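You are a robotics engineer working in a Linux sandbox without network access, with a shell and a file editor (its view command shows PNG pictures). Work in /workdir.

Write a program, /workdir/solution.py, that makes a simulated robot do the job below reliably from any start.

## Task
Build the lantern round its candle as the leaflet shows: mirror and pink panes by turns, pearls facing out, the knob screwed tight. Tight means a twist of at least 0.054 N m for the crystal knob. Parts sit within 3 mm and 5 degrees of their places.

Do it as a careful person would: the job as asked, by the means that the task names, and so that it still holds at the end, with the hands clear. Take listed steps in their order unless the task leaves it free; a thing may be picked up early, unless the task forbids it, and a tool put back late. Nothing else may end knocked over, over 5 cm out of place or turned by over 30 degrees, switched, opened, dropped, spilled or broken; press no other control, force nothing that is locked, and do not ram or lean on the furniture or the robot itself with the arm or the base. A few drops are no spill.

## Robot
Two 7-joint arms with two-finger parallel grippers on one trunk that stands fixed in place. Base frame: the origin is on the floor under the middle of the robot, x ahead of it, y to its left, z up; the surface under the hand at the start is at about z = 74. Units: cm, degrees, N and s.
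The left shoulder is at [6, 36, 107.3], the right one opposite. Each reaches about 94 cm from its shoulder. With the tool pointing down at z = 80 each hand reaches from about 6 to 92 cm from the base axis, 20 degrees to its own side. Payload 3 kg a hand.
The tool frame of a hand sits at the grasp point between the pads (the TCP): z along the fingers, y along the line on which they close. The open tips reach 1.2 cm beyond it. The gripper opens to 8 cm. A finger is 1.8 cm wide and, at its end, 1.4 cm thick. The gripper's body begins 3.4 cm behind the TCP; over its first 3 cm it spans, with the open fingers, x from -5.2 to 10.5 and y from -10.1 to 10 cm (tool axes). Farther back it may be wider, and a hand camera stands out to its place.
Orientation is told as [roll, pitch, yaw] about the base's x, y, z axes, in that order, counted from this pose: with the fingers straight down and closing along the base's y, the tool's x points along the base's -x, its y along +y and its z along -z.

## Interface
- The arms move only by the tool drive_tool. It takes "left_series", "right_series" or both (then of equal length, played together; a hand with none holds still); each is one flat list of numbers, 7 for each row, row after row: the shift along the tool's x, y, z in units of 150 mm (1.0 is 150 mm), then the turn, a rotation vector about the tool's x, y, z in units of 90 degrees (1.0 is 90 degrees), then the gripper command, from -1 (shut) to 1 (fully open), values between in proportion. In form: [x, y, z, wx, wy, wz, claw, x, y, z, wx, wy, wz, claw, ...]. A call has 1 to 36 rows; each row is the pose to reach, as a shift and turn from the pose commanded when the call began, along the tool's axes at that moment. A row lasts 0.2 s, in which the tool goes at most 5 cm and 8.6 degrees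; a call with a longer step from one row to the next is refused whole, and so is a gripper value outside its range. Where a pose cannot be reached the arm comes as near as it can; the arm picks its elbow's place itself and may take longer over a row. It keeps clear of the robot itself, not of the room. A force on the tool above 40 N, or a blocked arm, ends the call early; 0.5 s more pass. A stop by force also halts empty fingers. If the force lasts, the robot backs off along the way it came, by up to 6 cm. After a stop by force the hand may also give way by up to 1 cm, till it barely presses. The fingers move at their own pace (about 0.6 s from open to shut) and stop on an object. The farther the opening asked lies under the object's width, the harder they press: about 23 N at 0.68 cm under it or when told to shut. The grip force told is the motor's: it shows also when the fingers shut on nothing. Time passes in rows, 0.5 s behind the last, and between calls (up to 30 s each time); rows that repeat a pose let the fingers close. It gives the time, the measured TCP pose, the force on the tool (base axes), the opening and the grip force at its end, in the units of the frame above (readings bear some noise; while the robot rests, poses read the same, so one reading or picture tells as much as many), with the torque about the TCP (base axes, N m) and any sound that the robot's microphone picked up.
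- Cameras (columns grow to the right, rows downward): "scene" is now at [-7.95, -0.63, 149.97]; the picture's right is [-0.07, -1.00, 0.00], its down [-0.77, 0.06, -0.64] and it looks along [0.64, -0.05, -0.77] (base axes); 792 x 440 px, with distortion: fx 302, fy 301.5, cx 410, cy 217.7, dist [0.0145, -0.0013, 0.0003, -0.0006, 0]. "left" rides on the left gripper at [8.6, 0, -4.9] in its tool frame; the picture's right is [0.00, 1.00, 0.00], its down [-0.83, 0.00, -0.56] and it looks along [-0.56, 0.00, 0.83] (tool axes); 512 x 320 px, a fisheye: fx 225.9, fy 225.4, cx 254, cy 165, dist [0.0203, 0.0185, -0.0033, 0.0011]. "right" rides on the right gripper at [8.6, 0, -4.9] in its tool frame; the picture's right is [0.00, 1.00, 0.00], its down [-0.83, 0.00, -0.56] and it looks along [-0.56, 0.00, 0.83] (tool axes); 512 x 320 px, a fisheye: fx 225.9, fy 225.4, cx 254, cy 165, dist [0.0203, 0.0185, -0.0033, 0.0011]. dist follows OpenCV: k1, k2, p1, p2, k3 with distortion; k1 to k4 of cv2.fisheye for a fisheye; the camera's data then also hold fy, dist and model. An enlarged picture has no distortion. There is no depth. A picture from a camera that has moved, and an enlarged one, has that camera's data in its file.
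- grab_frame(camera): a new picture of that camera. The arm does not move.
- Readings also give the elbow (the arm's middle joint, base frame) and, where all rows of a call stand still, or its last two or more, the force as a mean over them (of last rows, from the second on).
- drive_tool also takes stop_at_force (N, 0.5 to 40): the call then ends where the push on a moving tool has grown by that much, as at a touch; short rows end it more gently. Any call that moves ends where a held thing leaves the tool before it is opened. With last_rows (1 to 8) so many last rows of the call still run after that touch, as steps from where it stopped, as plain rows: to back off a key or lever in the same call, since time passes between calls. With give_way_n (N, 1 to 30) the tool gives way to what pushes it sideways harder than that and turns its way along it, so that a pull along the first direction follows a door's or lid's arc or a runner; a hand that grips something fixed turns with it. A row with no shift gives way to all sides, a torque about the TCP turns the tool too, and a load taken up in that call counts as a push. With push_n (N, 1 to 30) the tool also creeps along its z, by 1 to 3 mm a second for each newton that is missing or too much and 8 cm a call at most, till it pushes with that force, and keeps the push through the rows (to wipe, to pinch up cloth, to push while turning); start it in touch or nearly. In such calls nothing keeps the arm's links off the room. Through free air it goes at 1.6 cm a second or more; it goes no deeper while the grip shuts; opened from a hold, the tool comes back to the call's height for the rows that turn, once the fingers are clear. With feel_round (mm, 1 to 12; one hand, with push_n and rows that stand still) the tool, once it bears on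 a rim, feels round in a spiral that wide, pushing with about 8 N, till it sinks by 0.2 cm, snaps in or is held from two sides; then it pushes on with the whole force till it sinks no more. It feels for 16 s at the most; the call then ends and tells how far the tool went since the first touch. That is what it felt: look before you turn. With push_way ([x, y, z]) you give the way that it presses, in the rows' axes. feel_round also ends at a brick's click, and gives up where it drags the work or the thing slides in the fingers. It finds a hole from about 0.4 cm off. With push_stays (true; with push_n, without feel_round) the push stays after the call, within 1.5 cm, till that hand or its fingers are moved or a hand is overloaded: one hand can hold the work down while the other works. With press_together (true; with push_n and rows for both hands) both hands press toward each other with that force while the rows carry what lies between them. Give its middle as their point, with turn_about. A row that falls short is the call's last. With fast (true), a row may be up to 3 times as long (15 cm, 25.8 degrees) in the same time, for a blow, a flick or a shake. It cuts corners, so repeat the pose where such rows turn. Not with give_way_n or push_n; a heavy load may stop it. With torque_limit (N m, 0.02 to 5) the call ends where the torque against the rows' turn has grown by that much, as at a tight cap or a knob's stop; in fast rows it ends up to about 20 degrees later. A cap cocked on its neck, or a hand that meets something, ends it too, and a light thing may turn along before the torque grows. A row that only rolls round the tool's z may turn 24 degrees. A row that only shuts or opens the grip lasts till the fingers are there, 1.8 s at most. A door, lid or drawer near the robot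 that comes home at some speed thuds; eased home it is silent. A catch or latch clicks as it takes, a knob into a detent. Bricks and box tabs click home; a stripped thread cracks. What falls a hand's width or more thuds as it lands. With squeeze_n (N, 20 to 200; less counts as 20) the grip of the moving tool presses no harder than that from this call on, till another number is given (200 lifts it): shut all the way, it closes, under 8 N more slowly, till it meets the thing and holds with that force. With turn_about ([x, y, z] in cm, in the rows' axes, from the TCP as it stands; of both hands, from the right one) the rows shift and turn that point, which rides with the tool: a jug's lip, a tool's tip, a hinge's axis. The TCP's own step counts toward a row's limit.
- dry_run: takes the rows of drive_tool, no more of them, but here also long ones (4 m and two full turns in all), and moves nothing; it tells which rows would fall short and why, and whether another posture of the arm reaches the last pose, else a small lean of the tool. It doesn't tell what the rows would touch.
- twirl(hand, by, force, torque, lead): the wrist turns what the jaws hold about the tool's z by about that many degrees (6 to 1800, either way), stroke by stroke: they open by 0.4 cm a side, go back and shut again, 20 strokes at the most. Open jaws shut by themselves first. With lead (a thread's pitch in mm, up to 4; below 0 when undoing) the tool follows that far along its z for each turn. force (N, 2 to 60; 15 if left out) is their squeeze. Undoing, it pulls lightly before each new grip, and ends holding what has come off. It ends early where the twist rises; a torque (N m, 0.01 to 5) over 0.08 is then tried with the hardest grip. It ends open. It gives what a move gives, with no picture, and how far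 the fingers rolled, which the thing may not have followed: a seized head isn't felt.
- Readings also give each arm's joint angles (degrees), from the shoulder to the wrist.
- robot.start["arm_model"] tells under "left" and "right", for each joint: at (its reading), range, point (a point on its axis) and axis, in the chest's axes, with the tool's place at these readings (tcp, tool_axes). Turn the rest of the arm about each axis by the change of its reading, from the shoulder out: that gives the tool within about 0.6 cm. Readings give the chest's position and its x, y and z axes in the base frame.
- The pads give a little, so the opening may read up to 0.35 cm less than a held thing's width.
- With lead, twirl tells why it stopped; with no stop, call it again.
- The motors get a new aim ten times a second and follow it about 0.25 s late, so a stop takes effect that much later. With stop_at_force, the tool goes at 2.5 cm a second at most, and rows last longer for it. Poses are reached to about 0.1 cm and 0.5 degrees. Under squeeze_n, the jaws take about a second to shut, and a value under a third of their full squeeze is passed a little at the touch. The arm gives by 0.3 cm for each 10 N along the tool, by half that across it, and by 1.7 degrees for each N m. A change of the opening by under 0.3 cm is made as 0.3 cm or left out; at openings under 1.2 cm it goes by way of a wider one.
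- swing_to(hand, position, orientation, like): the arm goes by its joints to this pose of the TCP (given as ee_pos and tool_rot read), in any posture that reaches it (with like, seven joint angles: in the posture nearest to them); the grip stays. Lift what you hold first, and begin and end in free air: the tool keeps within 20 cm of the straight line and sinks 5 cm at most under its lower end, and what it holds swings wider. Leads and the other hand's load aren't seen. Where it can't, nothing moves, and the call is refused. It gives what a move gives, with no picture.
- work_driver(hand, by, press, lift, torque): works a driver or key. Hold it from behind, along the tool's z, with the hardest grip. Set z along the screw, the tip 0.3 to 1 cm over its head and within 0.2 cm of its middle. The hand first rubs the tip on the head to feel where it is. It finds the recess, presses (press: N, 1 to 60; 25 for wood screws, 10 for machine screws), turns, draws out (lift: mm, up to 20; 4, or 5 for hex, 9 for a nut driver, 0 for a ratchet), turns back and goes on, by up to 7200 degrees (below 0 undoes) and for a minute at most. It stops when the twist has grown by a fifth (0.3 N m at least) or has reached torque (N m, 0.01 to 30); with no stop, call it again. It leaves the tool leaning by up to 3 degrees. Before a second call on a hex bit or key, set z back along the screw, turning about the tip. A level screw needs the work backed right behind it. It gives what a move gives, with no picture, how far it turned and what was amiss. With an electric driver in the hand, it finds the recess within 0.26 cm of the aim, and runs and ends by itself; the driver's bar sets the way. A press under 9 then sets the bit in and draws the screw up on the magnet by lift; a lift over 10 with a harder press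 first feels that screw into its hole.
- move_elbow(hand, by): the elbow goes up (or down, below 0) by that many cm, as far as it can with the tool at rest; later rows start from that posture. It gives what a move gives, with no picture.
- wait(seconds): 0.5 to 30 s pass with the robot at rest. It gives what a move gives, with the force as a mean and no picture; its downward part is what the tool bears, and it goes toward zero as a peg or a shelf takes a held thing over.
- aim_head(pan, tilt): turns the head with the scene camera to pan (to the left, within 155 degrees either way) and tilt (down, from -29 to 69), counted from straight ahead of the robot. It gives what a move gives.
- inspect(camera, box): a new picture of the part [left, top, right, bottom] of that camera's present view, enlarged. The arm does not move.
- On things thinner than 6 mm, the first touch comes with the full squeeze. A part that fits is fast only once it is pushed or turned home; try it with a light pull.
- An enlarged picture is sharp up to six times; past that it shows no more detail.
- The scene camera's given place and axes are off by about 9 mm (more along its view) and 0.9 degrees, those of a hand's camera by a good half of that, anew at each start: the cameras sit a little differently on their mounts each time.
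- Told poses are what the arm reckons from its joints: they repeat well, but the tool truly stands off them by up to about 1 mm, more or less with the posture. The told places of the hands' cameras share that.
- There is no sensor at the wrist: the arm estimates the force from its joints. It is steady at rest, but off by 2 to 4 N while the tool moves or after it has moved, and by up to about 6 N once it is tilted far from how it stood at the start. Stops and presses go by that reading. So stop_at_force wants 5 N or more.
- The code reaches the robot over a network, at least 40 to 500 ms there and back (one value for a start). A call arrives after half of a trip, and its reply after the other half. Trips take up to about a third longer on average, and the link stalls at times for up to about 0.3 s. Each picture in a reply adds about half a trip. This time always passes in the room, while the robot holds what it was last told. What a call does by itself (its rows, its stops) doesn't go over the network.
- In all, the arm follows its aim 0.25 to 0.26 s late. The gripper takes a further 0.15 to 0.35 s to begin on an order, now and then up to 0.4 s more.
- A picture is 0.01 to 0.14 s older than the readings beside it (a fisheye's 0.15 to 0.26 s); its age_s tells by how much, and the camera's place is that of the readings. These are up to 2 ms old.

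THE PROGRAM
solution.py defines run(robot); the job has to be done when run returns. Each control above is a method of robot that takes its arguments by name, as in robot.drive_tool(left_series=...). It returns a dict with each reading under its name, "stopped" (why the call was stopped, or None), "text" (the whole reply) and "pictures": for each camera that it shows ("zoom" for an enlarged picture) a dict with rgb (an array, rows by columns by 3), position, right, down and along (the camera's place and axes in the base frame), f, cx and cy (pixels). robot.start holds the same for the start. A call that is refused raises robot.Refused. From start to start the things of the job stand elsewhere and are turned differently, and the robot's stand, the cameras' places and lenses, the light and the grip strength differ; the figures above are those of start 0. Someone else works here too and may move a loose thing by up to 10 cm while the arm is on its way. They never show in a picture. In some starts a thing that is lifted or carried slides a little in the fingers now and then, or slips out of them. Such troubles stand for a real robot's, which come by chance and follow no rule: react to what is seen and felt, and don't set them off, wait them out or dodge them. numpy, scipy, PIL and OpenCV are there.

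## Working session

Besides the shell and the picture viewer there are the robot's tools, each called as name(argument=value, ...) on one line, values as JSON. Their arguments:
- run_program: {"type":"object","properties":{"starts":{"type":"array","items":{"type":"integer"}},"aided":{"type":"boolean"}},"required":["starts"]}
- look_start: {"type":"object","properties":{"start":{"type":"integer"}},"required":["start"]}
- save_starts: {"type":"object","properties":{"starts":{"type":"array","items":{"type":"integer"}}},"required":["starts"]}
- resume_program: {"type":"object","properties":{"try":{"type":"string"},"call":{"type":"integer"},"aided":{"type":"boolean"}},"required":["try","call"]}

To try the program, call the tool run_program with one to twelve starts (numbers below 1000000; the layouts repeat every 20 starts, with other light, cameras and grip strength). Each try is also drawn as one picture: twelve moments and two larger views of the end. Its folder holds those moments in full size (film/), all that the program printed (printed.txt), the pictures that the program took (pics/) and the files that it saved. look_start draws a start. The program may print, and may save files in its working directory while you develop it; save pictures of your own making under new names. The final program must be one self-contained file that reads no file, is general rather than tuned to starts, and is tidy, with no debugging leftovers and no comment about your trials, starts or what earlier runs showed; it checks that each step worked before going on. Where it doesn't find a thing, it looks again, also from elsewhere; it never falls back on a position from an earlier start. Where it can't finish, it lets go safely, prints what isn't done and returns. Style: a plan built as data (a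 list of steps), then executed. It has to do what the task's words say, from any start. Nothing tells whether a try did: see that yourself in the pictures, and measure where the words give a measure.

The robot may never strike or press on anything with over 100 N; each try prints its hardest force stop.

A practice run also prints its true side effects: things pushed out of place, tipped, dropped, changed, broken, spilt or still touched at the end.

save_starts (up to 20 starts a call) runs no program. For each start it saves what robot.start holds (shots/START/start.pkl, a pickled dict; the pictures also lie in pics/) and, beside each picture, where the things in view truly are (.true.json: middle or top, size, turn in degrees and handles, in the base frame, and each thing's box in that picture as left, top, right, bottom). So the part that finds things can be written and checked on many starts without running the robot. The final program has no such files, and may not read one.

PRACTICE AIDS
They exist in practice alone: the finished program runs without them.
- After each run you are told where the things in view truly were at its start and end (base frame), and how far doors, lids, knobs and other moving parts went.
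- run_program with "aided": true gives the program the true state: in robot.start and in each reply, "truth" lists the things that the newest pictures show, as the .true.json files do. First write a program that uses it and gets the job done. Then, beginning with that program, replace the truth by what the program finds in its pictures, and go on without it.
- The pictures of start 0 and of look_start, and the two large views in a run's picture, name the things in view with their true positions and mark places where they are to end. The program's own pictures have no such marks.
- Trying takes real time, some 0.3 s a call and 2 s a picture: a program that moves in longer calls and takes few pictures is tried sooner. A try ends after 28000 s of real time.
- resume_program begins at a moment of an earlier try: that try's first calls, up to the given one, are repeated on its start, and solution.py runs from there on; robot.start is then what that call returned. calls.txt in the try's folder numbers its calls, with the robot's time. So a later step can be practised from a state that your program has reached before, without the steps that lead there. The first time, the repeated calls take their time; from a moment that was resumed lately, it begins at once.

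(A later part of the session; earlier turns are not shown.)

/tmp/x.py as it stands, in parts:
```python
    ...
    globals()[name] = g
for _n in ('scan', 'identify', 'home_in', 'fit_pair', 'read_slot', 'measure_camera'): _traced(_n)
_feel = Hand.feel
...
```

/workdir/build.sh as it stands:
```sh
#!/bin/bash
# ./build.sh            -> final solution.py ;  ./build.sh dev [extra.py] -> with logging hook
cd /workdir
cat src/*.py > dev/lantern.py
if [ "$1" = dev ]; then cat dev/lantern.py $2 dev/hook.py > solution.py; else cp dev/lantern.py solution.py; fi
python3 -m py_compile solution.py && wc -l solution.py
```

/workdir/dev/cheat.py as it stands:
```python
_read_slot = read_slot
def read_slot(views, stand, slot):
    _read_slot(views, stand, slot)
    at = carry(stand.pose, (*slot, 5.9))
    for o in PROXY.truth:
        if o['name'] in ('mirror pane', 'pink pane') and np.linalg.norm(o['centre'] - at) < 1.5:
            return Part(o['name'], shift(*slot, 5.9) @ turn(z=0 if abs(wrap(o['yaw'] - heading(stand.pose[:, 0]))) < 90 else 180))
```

```bash
cd /workdir; cat src/3_vision.py
```

```text
# ------------------------------------------------------------------ vision

BINS = 12               # edge directions that the search tells apart
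RIM_OVER_WOOD, RIM_OVER_BORDER = 1.05, 1.5      # a mirror's rim is so much brighter than stand and border
PEARL_EVIDENCE = 0.15   # the least search score of pearls that are there
WORK_X, WORK_Y = (24, 84), (-62, 56)        # the part of the table that the hands can work on


def camera_pose(picture):
    axes = np.array([picture["right"], picture["down"], picture["along"]]).T
    pose = shift(*picture["position"])
    pose[:3, :3] = Rotation.from_matrix(axes).as_matrix()
    return pose


class Camera:
    """A camera's lens, and how it truly sits compared with what is told."""

    def __init__(self, name, picture):
        self.name, self.lens, self.error = name, picture, np.eye(4)
        self.doubt = 1.5        # of the places that it sees, till its error has been measured

    def box(self, told, points):
        """The part of the plain picture that shows these points."""
        lens, k = self.lens, self.lens["dist"]
        x, y, z = carry(np.linalg.inv(told @ self.error), points).T
        off = np.hypot(x, y) + 1e-9
        if lens["model"] == "fisheye":
            angle = np.arctan2(off, z)
            scale = angle * np.polyval([k[3], k[2], k[1], k[0], 1], angle ** 2) / off
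        else:
            scale = np.polyval([k[1], k[0], 1], (off / z) ** 2) / z
        pixels = np.c_[lens["cx"] + lens["f"] * x * scale, lens["cy"] + lens["fy"] * y * scale]
        size = np.array(lens["rgb"].shape[1::-1])
        low = np.clip(pixels.min(0), 0, size - 24)
        return [int(edge) for edge in (*low, *np.clip(pixels.max(0), low + 24, size))]


class View:
    """An enlarged picture, with the solids that stood in the way when it was taken."""

    def __init__(self, picture, camera, screens=()):
        self.camera, self.told, self.screens = camera, camera_pose(picture), list(screens)
        self.focal, self.centre = picture["f"], np.array([picture["cx"], picture["cy"]])
        self.rgb = picture["rgb"]
        self.size = np.array(self.rgb.shape[1::-1])
        self.image = cv2.GaussianBlur(16 * np.sqrt(self.rgb.astype(np.float32) + 8), (0, 0), 0.8)
        dx, dy = (cv2.Sobel(self.image, cv2.CV_32F, *order) / 8 for order in ((1, 0), (0, 1)))
        best = (dx * dx + dy * dy).argmax(2)[..., None]
        dx, dy = (np.take_along_axis(slope, best, 2)[..., 0] for slope in (dx, dy))
        self.steepness, self.angle = np.hypot(dx, dy), np.arctan2(dy, dx)
        self.grain = 2.5 * np.median(self.steepness) + 0.3      # slopes below this may be mere noise
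        self.maps, self.fresh = {}, np.ones(self.angle.shape, np.uint8)

    @property
    def pose(self):
        return self.told @ self.camera.error

    def pixels(self, points):
        """Where points given in the camera's own frame show."""
        return self.centre + self.focal * points[..., :2] / np.maximum(points[..., 2:], 0.1)

    def scale(self, place):
        """Pixels to a centimetre at a place."""
        return self.focal / np.linalg.norm(place - place_of(self.pose))

    def colours(self, points):
        at = self.pixels(carry(np.linalg.inv(self.pose), points)).astype(np.float32)
        return cv2.remap(self.rgb, at[None, :, 0], at[None, :, 1], cv2.INTER_LINEAR)[0]

    def outline(self, shape, pose, screens=()):
        """A part's visible samples, their places in the camera's frame and their picture normals."""
        eye, seen = place_of(self.pose), between(self.pose, pose)
        rows = shape.edges(carry(np.linalg.inv(pose), eye))
        rows = rows[~hidden(carry(pose, rows[:, :3]), eye, [*self.screens, *screens])]
        points = carry(seen, rows[:, :3])
        along = unit(self.pixels(carry(seen, rows[:, :3] + 0.01 * rows[:, 3:6])) - self.pixels(points))
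        return rows, points, np.c_[-along[:, 1], along[:, 0]]

    def blot_out(self, parts):
        """Leave out from now on the edges of parts that are known, and all that shows of the frame."""
        for part in with_riders(parts):
            _, points, normals = self.outline(part.shape, part.pose)
            size = 0.3 * self.scale(part.place)
            for middle, along in zip(self.pixels(points), size * normals[:, ::-1] * (-1, 1)):
                cv2.line(self.fresh, (middle - along).astype(int), (middle + along).astype(int), 0, max(2, int(size)))
            if part.kind == "frame":
                corners = self.pixels(carry(np.linalg.inv(self.pose), part.hull())).astype(np.int32)
                cv2.fillConvexPoly(self.fresh, cv2.convexHull(corners), 0)
        return self

    def edge_maps(self, spread):
        """For each direction, the evidence of an edge within so many pixels, less the clutter there."""
        if not self.maps:
            strength = self.fresh * np.clip((self.steepness - self.grain) / (self.steepness + 2 * self.grain), 0, 1)
            self.maps[0] = [strength * np.cos(self.angle - b * np.pi / BINS) ** 16 for b in range(BINS)]
        if spread not in self.maps:
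            disc = cv2.getStructuringElement(cv2.MORPH_ELLIPSE, (2 * spread + 1,) * 2)
            maps = np.array([cv2.dilate(layer, disc) for layer in self.maps[0]])
            maps[:, [0, -1]] = maps[:, :, [0, -1]] = 0
            self.maps[spread] = maps - 0.6 * maps.mean(0)
        return self.maps[spread]

    def nearest_edges(self, pixels, normals, contrast, reach):
        """How far along its normal each sample finds an edge, and that edge's strength."""
        steps = np.arange(-reach - 1, reach + 1.01, 0.5)
        profile = 0
        for aside in (-1.5, 0, 1.5):
            start = pixels + aside * np.c_[-normals[:, 1], normals[:, 0]]
            at = (start[:, None] + steps[:, None] * normals[:, None]).astype(np.float32)
            profile += cv2.remap(self.image, at[..., 0], at[..., 1], cv2.INTER_LINEAR,
                                 borderMode=cv2.BORDER_REPLICATE) / 3
        slope, steps = profile[:, 2:] - profile[:, :-2], steps[2:-2]
        size = np.sqrt((slope ** 2).mean(2)) * (contrast[:, None] * slope.mean(2) >= 0)
        before, here, after = size[:, :-2], size[:, 1:-1], size[:, 2:]
        merit = (here >= before) * (here > after) * np.sqrt(here) * np.exp(-(steps / reach) ** 2)
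        pick = np.arange(len(pixels)), merit.argmax(1)
        fine = 0.25 * (before - after)[pick] / np.minimum((before - 2 * here + after)[pick], -1e-6)
        return steps[pick[1]] + fine, here[pick] * (merit[pick] > 0)


def search(views, shape, poses, offsets, cell, screens=(), samples=160):
    """Try each pose moved by each offset; returns (score, pose) of each pose's best offset, best first."""
    found = []
    for pose in poses:
        scores = np.zeros(len(offsets))
        for view in views:
            _, points, normals = view.outline(shape, pose, screens)
            if len(points) < 12:
                continue
            some = np.unique(np.linspace(0, len(points) - 1, samples).astype(int))
            maps = view.edge_maps(max(1, round(0.6 * cell * view.scale(place_of(pose)))))
            bins = np.round(np.arctan2(*normals[some].T[::-1]) / np.pi * BINS).astype(np.int32) % BINS
            moves = (offsets @ view.pose[:3, :3]).astype(np.float32)
            x, y, z = (moves[:, None, k] + points[some, k].astype(np.float32) for k in range(3))
            zoom = np.float32(view.focal) / np.maximum(z, 0.1)
            column, row = (np.clip(side * zoom + np.float32(middle + 0.5), 0, size - 1).astype(np.int32)
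                           for side, middle, size in zip((x, y), view.centre, view.size))
            scores += maps.take((bins * view.size[1] + row) * view.size[0] + column).mean(1) / len(views)
        found.append((scores.max(), shift(*offsets[scores.argmax()]) @ pose))
    return sorted(found, key=lambda item: -item[0])


def edge_terms(view, part, screens, reach):
    """Rows of miss, weight, tolerance and hit limit (pixels), then slopes by the part's and the camera's pose."""
    rows, points, normals = view.outline(part.shape, part.pose, screens)
    pixels = view.pixels(points)
    inside = ((pixels > 4) & (pixels < view.size - 5)).all(1)
    inside[inside] = view.fresh[tuple(pixels[inside].round().astype(int).T[::-1])]
    rows, points, normals, pixels = rows[inside], points[inside], normals[inside], pixels[inside]
    if not len(rows):
        return np.zeros((0, 16))
    scale = view.scale(part.place)
    reach = max(2, round(max(reach, 1.5 * part.shape.blur) * scale))
    offset, strength = view.nearest_edges(pixels, normals, rows[:, 6], reach)
    pull = np.c_[normals, -(normals * points[:, :2]).sum(1) / points[:, 2]] * view.focal / points[:, 2:]
    push = pull @ between(view.pose, part.axes)[:3, :3]
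    arms = carry(between(part.axes, part.pose), rows[:, :3])
    limits = np.tile([reach / 4, max(1.0, part.shape.blur * scale)], (len(rows), 1))
    return np.c_[-offset, np.minimum(strength / 6, 1) * (strength > 0.6 * view.grain), limits,
                 push, np.radians(np.cross(arms, push)), -pull, np.radians(np.cross(pull, points))]


def fit(views, parts, screens=(), reach=0.2, camera=None, camera_doubt=(0,) * 6):
    """Pull the parts' poses (and one camera's error) onto the pictures' edges, each within its doubt."""
    parts = [replace(part) for part in parts]
    doubt = np.concatenate([*(part.doubt for part in parts), camera_doubt]).astype(float)
    free, total = doubt > 0, np.zeros(len(doubt))
    stiffness = (3 / doubt[free]) ** 2
    for width in np.r_[np.geomspace(reach, 0.06, 5), 0.05, 0.05] if free.any() else [0.06]:
        others = [part.cargo() + parts[:index] + parts[index + 1:] for index, part in enumerate(parts)]
        blocks = []
        for (index, part), view in product(enumerate(parts), views):
            terms = edge_terms(view, part, [*screens, *solids_of(others[index])], width)
            slopes = np.zeros((len(terms), len(doubt)))
            slopes[:, 6 * index:6 * index + 6] = terms[:, 4:10]
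            slopes[:, -6:] = terms[:, 10:] * (view.camera is camera)
            blocks.append(np.c_[np.full(len(terms), index), terms[:, :4], slopes[:, free]])
        rows = np.vstack(blocks)
        (owner, misses, weights, tolerance, limit), slopes = rows[:, :5].T, rows[:, 5:]
        step = np.zeros(len(doubt))
        for _ in range(6):
            left = misses + slopes @ step[free]
            trust = weights / (tolerance ** 2 + left ** 2)
            step[free] = -np.linalg.solve(slopes.T @ (slopes * trust[:, None]) + np.diag(stiffness),
                                          slopes.T @ (trust * misses) + stiffness * total[free])
        total += step
        for index, part in enumerate(parts):
            part.pose = part.nudged(step[6 * index:6 * index + 6]).pose
            hits = ((np.abs(left) < limit) & (weights > 0))[owner == index]
            part.share, part.count = hits.sum() / max(12, len(hits)), len(hits)
        if camera:
            camera.error = camera.error @ nudge(step[-6:])
    return parts


def home_in(views, part, screens=()):
    """Search the part's doubt from coarse to fine, then fit it."""
    shape, doubt = part.shape, np.add(part.doubt, max(view.camera.doubt for view in views))
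    cell = max(0.1, doubt[:3].max() / 8, np.radians(doubt[3:].max()) * shape.size / 4)
    offsets, turned = np.zeros(3), np.zeros(3)
    reach, covers = doubt[:3], [*screens, *solids_of(part.cargo())]
    while True:
        for _ in range(2):
            steps = np.degrees(cell / shape.size) * np.vstack([np.zeros(3), *(k * np.eye(3) for k in (1, -1, 2, -2))])
            turns = [step for step in turned + steps if (np.abs(step) <= doubt[3:] + 1e-6).all()]
            tried = offsets + grid(reach, cell)
            tried = tried[(np.abs(tried) <= doubt[:3] + cell / 2).all(1)]
            poses = [part.nudged((0, 0, 0, *step)).pose for step in turns]
            best = search(views, shape, poses, tried @ part.axes[:3, :3].T, cell, covers)[0][1]
            offsets, turned = np.split(six_of(between(part.axes, best @ between(part.pose, part.axes))), 2)
            reach = np.full(3, 3 * cell)
        if cell <= 0.1:
            return fit(views, [replace(part, pose=best, doubt=doubt)], screens, 0.15)[0]
        cell = max(0.1, cell / 2)
        reach = np.full(3, 4 * cell)


def fit_pair(views, anchor, part):
    """Fit two parts to one hand's pictures of each and the other hand's picture of both.

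    The arms' reckonings differ a little, so the other hand's camera is first moved till it sees
    the anchor where the first one does.
    """
    anchor, seen = (home_in(some, anchor, part.solids()) for some in (views[:-1], views[-1:]))
    camera = views[-1].camera = copy(views[-1].camera)
    camera.error = between(views[-1].told, anchor.pose @ between(seen.pose, views[-1].pose))
    part = home_in(views[1:], part, anchor.solids())
    return fit(views, [anchor, part], reach=0.1, camera=camera, camera_doubt=np.repeat((0.05, 0.1), 3))


def identify(views, kind, place, screens=()):
    """The pose of a part that rests near a place on the table, in whichever way fits the pictures best."""
    shape = SHAPES[kind]
    poses = [shift(*place) @ rest for rest in shape.rests]
    found = search(views, shape, poses, grid((2, 2, 0), 0.25), 0.25)
    parts = [home_in(views, Part(kind, pose).loosened(0.6), screens) for _, pose in found[:3]]
    return max(parts, key=lambda part: search(views, shape, [part.pose], np.zeros((1, 3)), 0.1)[0][0])


def fit_either_face(views, anchor, pane):
    """Like fit_pair, but the pane comes back turned about if the pictures clearly show it so."""
    told, turned = (fit_pair(views, anchor, replace(pane, pose=pane.pose @ turn(z=yaw))) for yaw in (0, 180))
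    return turned if turned[1].share > told[1].share + 0.04 else told


def shines(views, stand, pose):
    """Whether the bright top rim of a mirror pane shows at this pose."""
    def brightness(view, y, z):
        return view.colours(carry(pose, np.linspace((-2, y, z), (2, y, z), 15))).min(1) + 1.0

    wood = carry(stand.pose, np.linspace((0, -8, STAND_TOP), (0, 8, STAND_TOP), 17))
    over_wood, over_border = [], []
    for view in views:
        face = np.sign(between(pose, view.pose)[1, 3]) * PANE_THICKNESS / 2
        rim = brightness(view, 0, PANE_HEIGHT / 2)
        over_wood.append(rim / np.median(view.colours(wood).mean(1)))
        over_border.append(np.median(rim / brightness(view, face, PANE_HEIGHT / 2 - 0.32)))
    return np.median(over_wood) > RIM_OVER_WOOD and max(over_border) > RIM_OVER_BORDER


def read_slot(views, stand, slot):
    """The pane in a slot of the stand, with its pose in the stand's frame; None if the slot is empty."""
    def standing(lean, yaw=0):
        return stand.pose @ shift(*slot, STAND_FLOOR) @ turn(x=lean) @ shift(z=PANE_HEIGHT / 2) @ turn(z=yaw)

    def evidence_at(pose):      # a pink pane shows its pearls from all sides, a mirror only from the front
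        some = [min(views, key=lambda view: between(pose, view.pose)[1, 3])] if leans else views
        return search(some, SHAPES["pearls"], [pose], grid((0.1, 0.1, 0.1), 0.1), 0.1)[0][0]

    leans = [lean for lean in (0, SLOT_LEAN, -SLOT_LEAN) if shines(views, stand, standing(lean))]
    evidence, yaw = max((evidence_at(standing(leans[0] if leans else 0, yaw)), yaw) for yaw in (0, 180))
    if leans or evidence > PEARL_EVIDENCE:
        return Part("mirror pane" if leans else "pink pane", between(stand.pose, standing(0, yaw)))
    return None


def measure_camera(views, frames, level, level_doubt):
    """From the poses at which one camera's pictures show the frame: the camera's error, the frame's
    pose, and how far the pictures disagree on it (in multiples of what the arm's reckoning explains)."""
    seen = [between(view.pose, frame.pose) for view, frame in zip(views, frames)]
    start = shift(*frames[0].place[:2], level) @ turn(z=heading(frames[0].pose[:, 0]))

    def standing(guess):
        return start @ shift(*guess[6:9]) @ turn(z=guess[9])

    def misses(guess):
        poses = [view.told @ nudge(guess[:6]) @ pose for view, pose in zip(views, seen)]
        offsets = [six_of(between(standing(guess), pose)) / (0.05, 0.05, 0.05, 0.2, 0.2, 0.1) for pose in poses]
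        return np.r_[np.ravel(offsets), guess[:6], guess[8] / level_doubt]

    best = least_squares(misses, np.zeros(10), loss="soft_l1")
    return nudge(best.x[:6]), standing(best.x), np.abs(best.fun[:-7]).max()


def scan(views, kind, middle, reach):
    """The likeliest poses (with scores) of a part that rests on the table within reach of a place."""
    shape, level = SHAPES[kind], middle[2]
    low, high = np.clip([middle[:2] - reach, middle[:2] + reach], *np.transpose([WORK_X, WORK_Y]))
    counts = np.ceil((high - low + 0.1) / (views[0].pose[2, 3] - level) * 4)
    tile, cell = (high - low) / counts, np.clip(shape.radius / 6, 0.25, 0.5)
    found = []
    for index in product(*map(np.arange, counts)):
        poses = [shift(*low + tile * np.add(index, 0.5), level) @ rest for rest in shape.rests]
        found += search(views, shape, poses, grid((*tile / 2, 0), cell), cell, samples=120)[:2]
    return found


def likeliest(found, count=3):
    """The best poses among some (score, pose) pairs that lie well apart."""
    kept = []
    for _, pose in sorted(found, key=lambda item: -item[0]):
        if all(apart(pose, other)[0] > 2 for other in kept):
            kept.append(pose)
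    return kept[:count]
```

```bash
cd /workdir; sed -i "s/for _n in ('scan', 'identify', 'home_in', 'fit_pair', 'read_slot', 'measure_camera')/for _n in ('scan', 'identify', 'home_in', 'fit_either_face', 'fit_pair', 'read_slot', 'measure_camera')/" dev/trace.py; cat dev/trace.py dev/cheat.py > /tmp/x.py; ./build.sh dev /tmp/x.py; sed -n 1,200p dev/mock.py
```

```text
1803 solution.py
"""Kinematic stand-in with wireframe pictures, for testing the program's logic."""
import sys, os, pickle, importlib.util, numpy as np, cv2
spec=importlib.util.spec_from_file_location('sol','/workdir/solution.py'); S=importlib.util.module_from_spec(spec); sys.modules['sol']=S; spec.loader.exec_module(S)
from sol import *
inv=np.linalg.inv
class Mock:
    class Refused(Exception): pass
    def __init__(s,k,events=()):
        st=pickle.load(open(f'/workdir/shots/{k}/start.pkl','rb')); s.st=st; s.events=dict(events); s.grips=0
        import json,glob
        T=json.load(open(glob.glob(f'/workdir/shots/{k}/pics/*scene*.true.json')[0])); T={o['name']:o for o in T['things']}
        at=lambda n,z:shift(*T[n]['centre'][:2],z)@turn(z=T[n]['yaw'])
        s.parts=[Part('frame',at('lantern frame',74)),Part('stand',at('pane stand',74)),Part('candle',at('pillar candle',78.575)),Part('roof',at('lantern roof',77.8))]
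        s.parts.append(Part('knob',at('crystal knob',76.3)@turn(z=180)@turn(y=80) if T['crystal knob']['tilt']>45 else at('crystal knob',77.35)))
        if os.environ.get('LEAN'): s.parts[-1].pose=at('crystal knob',75)@KNOB_RESTS[int(os.environ['LEAN'])]
        for x,y in STAND_SLOTS: s.parts.append(Part('mirror pane' if x<0 else 'pink pane',s.parts[1].pose@shift(x,y,5.9)))
        s.mat=Part('mat',at('roof stand',74))
        s.tool={};s.mount={};s.open={};s.held={};s.err={}
        rng=np.random.default_rng(k); s.rng=rng
        for h in ('left','right'):
            p=shift(*st[h+'_ee_pos']); p[:3,:3]=Rotation.from_euler('xyz',st[h+'_tool_rot'],degrees=True).as_matrix(); s.tool[h]=p@FINGERS_DOWN
            s.mount[h]=between(s.tool[h],camera_pose(st['pictures'][h])); s.open[h]=8.; s.held[h]=None; s.err[h]=nudge(rng.normal(size=6)*.35)
        s.err['scene']=nudge(rng.normal(size=6)*.5); s.turned=0
        s.start=dict(st,truth=s.truth())
    def truth(s):
        out=[]
        for p in s.parts:
            out.append(dict(name=S._NAMES[p.kind],centre=carry(p.pose,S._MID[p.kind]),tilt=round(tilt_of(p.pose)),yaw=heading(p.pose[:,2])+180 if tilt_of(p.pose)>45 else heading(p.pose[:,0])))
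        return out
    def reply(s,stopped=None):
        r=dict(stopped=stopped,text='',time_s=0,pictures={},truth=s.truth())
        for h,sg in (('left',1),('right',-1)):
            t=s.tool[h]; r[h+'_ee_pos']=place_of(t); r[h+'_tool_rot']=Rotation.from_matrix((t@FINGERS_DOWN)[:3,:3]).as_euler('xyz',degrees=True)
            r[h+'_opening']=s.open[h]; r[h+'_finger_force']=30 if s.held[h] else 0
            easy=heading(place_of(t)-[6,36*sg,0])-45*sg
            r[h+'_joint angles']=[0]*6+[-45+sg*wrap(yaw_and_lean(t)[0]-easy)]
        return r
    def rest(s,p):
        F=s.parts[0]; d=span(p.place,F.place)
        if d<7: return 74+{'candle':4.775,'roof':12,'knob':18.95}.get(p.kind,6.5)
        if tilt_of(p.pose)>45 and p.kind!='knob': return 77.25 if p.kind=='candle' else 74.16
        return {'candle':78.575,'roof':77.8,'knob':77.35 if tilt_of(p.pose)<45 else 76.5 if 130<tilt_of(p.pose)<160 else 76.3}.get(p.kind,79.9)
    def settle(s,p):
        if p.kind=='knob' and tilt_of(p.pose)<20: p.pose=shift(*p.place)
        if p.kind=='knob' and 70<tilt_of(p.pose)<130: p.pose=shift(*p.place)@turn(z=heading(p.pose[:,2]))@turn(y=80)
        p.pose=placed(p.pose,[*p.place[:2],min(p.place[2],s.rest(p))])
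    def drive_tool(s,stop_at_force=None,torque_limit=None,**kw):
        (key,rows),=[(k,v) for k,v in kw.items() if 'series' in k]; h=key.split('_')[0]; rows=np.array(rows).reshape(-1,7); t0=s.tool[h]
        assert len(rows)<=36 and np.abs(rows[:,6]).max()<=1
        if torque_limit and s.turned>2100: return s.reply('the torque grew by the amount asked')
        for row in rows:
            t=t0@nudge(row[:6]*[15,15,15,90,90,90]); step=six_of(between(s.tool[h],t))
            assert np.linalg.norm(step[:3])<=5.001 and np.linalg.norm(step[3:])<=8.6,step
            s.tool[h]=t; gap=(row[6]+1)*4
            if s.held[h] and gap>s.open[h]:
                p=s.held[h][0]; s.held[h]=None
                if not any(s.held.values()): s.settle(p)
            if not s.held[h]:
                s.open[h]=gap
                if gap==0:
                    for p in s.parts[2:]:
                        x,y,z=place_of(between(p.pose,t))
                        if np.hypot(x,y)<1.5 and p.shape.low<z<p.shape.high:
                            w={'candle':4.45,'roof':2.8,'knob':2.7}.get(p.kind,4.6 if abs(p.pose[:3,0]@t[:3,1])>.7 else .3)
                            s.held[h]=[p,between(t,p.pose)]; s.open[h]=w-.06; s.grips+=1
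            if s.held[h]:
                p,rel=s.held[h]; p.pose=t@rel
                ev=s.events.get(s.grips)
                if ev=='slide' and p.place[2]>s.rest(p)+1.5: s.held[h][1]=between(t,shift(z=-1.5)@p.pose); del s.events[s.grips]
                if ev=='slip' and p.place[2]>s.rest(p)+1.2: s.held[h]=None; s.open[h]=0; s.settle(p); del s.events[s.grips]; return s.reply('the held thing left the tool')
                if ev=='drop' and p.place[2]>s.rest(p)+8:
                    s.held[h]=None; s.open[h]=0; p.pose=shift(*p.place+[-3,14*np.sign(p.place[1]-s.parts[0].place[1]),0])@turn(z=s.rng.uniform(0,360))@turn(x=90); s.settle(p); del s.events[s.grips]; return s.reply('the held thing left the tool')
                if ev=='frame' and p.place[2]>s.rest(p)+2:
                    D=shift(-5,4)@shift(*s.parts[0].place)@turn(z=12)@shift(*-s.parts[0].place); del s.events[s.grips]
                    for q in [q for q in s.parts if q is not p and span(q.place,s.parts[0].place)<7]: q.pose=D@q.pose
                under=s.rest(p)-p.place[2]
                if stop_at_force and under>0.01:
                    s.tool[h]=shift(z=under)@t; p.pose=shift(z=under)@p.pose; return s.reply('the force changed by as much as was asked')
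        return s.reply()
    def wait(s,seconds): return s.reply()
    def aim_head(s,pan,tilt): return s.reply()
    def swing_to(s,hand,position,orientation,like=None):
        p=shift(*position); p[:3,:3]=Rotation.from_euler('xyz',orientation,degrees=True).as_matrix(); s.tool[hand]=p@FINGERS_DOWN
        if s.held[hand]: s.held[hand][0].pose=s.tool[hand]@s.held[hand][1]
        return s.reply()
    def grab_frame(s,camera): return dict(stopped=None,text='',pictures={camera:s.st['pictures'][camera]})
    def twirl(s,hand,by,force,torque,lead):
        go=min(900,2150-s.turned); s.turned+=go; k=s.parts[4]; k.pose=shift(z=-go/3600)@k.pose; s.open[hand]=4.1; s.held[hand]=None
        return dict(s.reply('the twist at the wrist rose to the torque asked for' if go<900 else None),**{'fingers rolled':go})
    def inspect(s,camera,box):
        L=s.st['pictures'][camera]; told=camera_pose(L) if camera=='scene' else s.tool[camera]@s.mount[camera]
        px=np.array([(x,y) for x in (box[0],box[2]) for y in (box[1],box[3])],float); u=(px-[L['cx'],L['cy']])/L['f']
        if camera!='scene': r=np.linalg.norm(u,axis=1,keepdims=True); u=u/r*np.tan(np.minimum(r,1.2))
        W=792 if camera=='scene' else 512; lo,hi=u.min(0),u.max(0); f=W/(hi-lo).max(); size=np.ceil((hi-lo)*f).astype(int)
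        pic=dict(rgb=np.zeros((size[1],size[0],3),np.uint8),position=place_of(told),right=told[:3,0],down=told[:3,1],along=told[:3,2],f=f,cx=-lo[0]*f,cy=-lo[1]*f)
        cam=Camera(camera,L); cam.error=s.err[camera]; v=View.__new__(View); S._vi(v,pic,cam,[x for h in s.tool for x in carry_solids(s.tool[h],[block(*b) for b in (*PALM,*finger_boxes(s.open[h]))])])
        im=np.full((size[1],size[0]),120.,np.float32); yy,xx=np.mgrid[-4:5,-4:5]
        for p in [*s.parts,s.mat]:
            rows,pts,nor=v.outline(SHAPES['fallen candle'] if p.kind=='candle' else p.shape,p.pose,solids_of(q for q in s.parts if q is not p))
            for a,n,c in zip(v.pixels(pts),nor,rows[:,6]):
                i=a.round().astype(int)
                if (i>4).all() and (i<size-5).all():
                    dx,dy=xx+i[0]-a[0],yy+i[1]-a[1]; d=dx*n[0]+dy*n[1]; t=dx*n[1]-dy*n[0]
                    im[i[1]-4:i[1]+5,i[0]-4:i[0]+5]+=(c or 1)*25*np.tanh(d*1.5)*np.exp(-(d/3.5)**2-(t/3.5)**2)
        pic['rgb']=np.clip(im[...,None]+s.rng.normal(size=(*im.shape,3)),0,255).astype(np.uint8)
        return dict(stopped=None,text='',pictures={'zoom':pic},truth=s.truth())
if __name__=='__main__':
    os.makedirs('/tmp/mock'+sys.argv[1],exist_ok=True); os.chdir('/tmp/mock'+sys.argv[1])
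    m=Mock(int(sys.argv[1]),[(int(e.split(':')[0]),e.split(':')[1]) for e in sys.argv[2:]]); S.run(m)
    for p in m.parts[2:]: print(p.kind,six_of(between(m.parts[0].pose,p.pose)))
```

```bash
cd /workdir; (timeout 570 python3 dev/mock.py 0 > /tmp/m0.txt 2>&1 &) ; timeout 570 python3 dev/mock.py 18 > /tmp/m18.txt 2>&1; sleep 5; cat /tmp/m0.txt /tmp/m18.txt; grep -v '^   \[' /tmp/mock0/out.txt /tmp/mock18/out.txt
```

```text
/tmp/mock0/out.txt:Done: look the table over
/tmp/mock0/out.txt:Done: measure how the right camera sits
/tmp/mock0/out.txt:Done: measure how the left camera sits
/tmp/mock0/out.txt:Done: stand the candle in the ring
/tmp/mock0/out.txt:Done: slide a mirror pane into side 1
/tmp/mock0/out.txt:Done: slide a mirror pane into side 5
/tmp/mock0/out.txt:Done: slide a mirror pane into side 3
/tmp/mock0/out.txt:Done: slide a pink pane into side 0
/tmp/mock0/out.txt:Done: slide a pink pane into side 2
/tmp/mock0/out.txt:Done: slide a pink pane into side 4
/tmp/mock0/out.txt:Done: put the roof on
/tmp/mock0/out.txt:Done: set the knob on the stud
/tmp/mock0/out.txt:Done: screw the knob tight
/tmp/mock0/out.txt:Done: take the hands away
/tmp/mock0/out.txt:candle [ -0.     0.     4.78  -0.01  -0.03 -25.97]
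/tmp/mock0/out.txt:roof [-0.    0.   12.   -0.02 -0.   59.99]
/tmp/mock0/out.txt:knob [-0.    0.   18.35  0.    0.   22.  ]
/tmp/mock0/out.txt:mirror pane [  -4.14    2.4     6.5    -0.07   -0.07 -119.58]
/tmp/mock0/out.txt:pink pane [ -4.16  -2.4    6.5   -0.01   0.02 -60.05]
/tmp/mock0/out.txt:mirror pane [-0.   -4.79  6.5   0.01  0.01  0.12]
/tmp/mock0/out.txt:pink pane [ -0.     4.8    6.5   -0.    -0.02 179.95]
/tmp/mock0/out.txt:mirror pane [  4.16   2.4    6.5    0.     0.01 119.98]
/tmp/mock0/out.txt:pink pane [ 4.16 -2.4   6.5  -0.01  0.01 59.95]
/tmp/mock18/out.txt:Done: look the table over
/tmp/mock18/out.txt:Done: measure how the right camera sits
/tmp/mock18/out.txt:Done: measure how the left camera sits
/tmp/mock18/out.txt:Done: stand the candle in the ring
/tmp/mock18/out.txt:Done: slide a mirror pane into side 1
/tmp/mock18/out.txt:Done: slide a mirror pane into side 5
/tmp/mock18/out.txt:Done: slide a mirror pane into side 3
/tmp/mock18/out.txt:Done: slide a pink pane into side 0
/tmp/mock18/out.txt:Done: slide a pink pane into side 2
/tmp/mock18/out.txt:Done: slide a pink pane into side 4
/tmp/mock18/out.txt:Done: put the roof on
/tmp/mock18/out.txt:Done: set the knob on the stud
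/tmp/mock18/out.txt:Done: screw the knob tight
/tmp/mock18/out.txt:Done: take the hands away
/tmp/mock18/out.txt:candle [   0.      0.      4.78   -0.02    0.01 -139.96]
/tmp/mock18/out.txt:roof [  0.     0.    12.    -0.02  -0.02 180.  ]
/tmp/mock18/out.txt:knob [ -0.     0.    18.35   0.     0.   -68.  ]
/tmp/mock18/out.txt:mirror pane [  0.     4.8    6.5    0.03   0.01 179.99]
/tmp/mock18/out.txt:pink pane [  -4.16    2.4     6.5     0.     -0.01 -120.02]
/tmp/mock18/out.txt:mirror pane [ -4.16  -2.4    6.5    0.01  -0.01 -60.02]
/tmp/mock18/out.txt:pink pane [  4.16   2.4    6.5   -0.07   0.05 120.  ]
/tmp/mock18/out.txt:mirror pane [ 4.16 -2.4   6.5  -0.01 -0.   59.98]
/tmp/mock18/out.txt:pink pane [ 0.   -4.8   6.5  -0.01  0.01 -0.02]
```

```bash
cd /workdir; mkdir -p old/src_028 && cp src/* old/src_028/; ./build.sh dev dev/trace.py
```

```text
1796 solution.py
```

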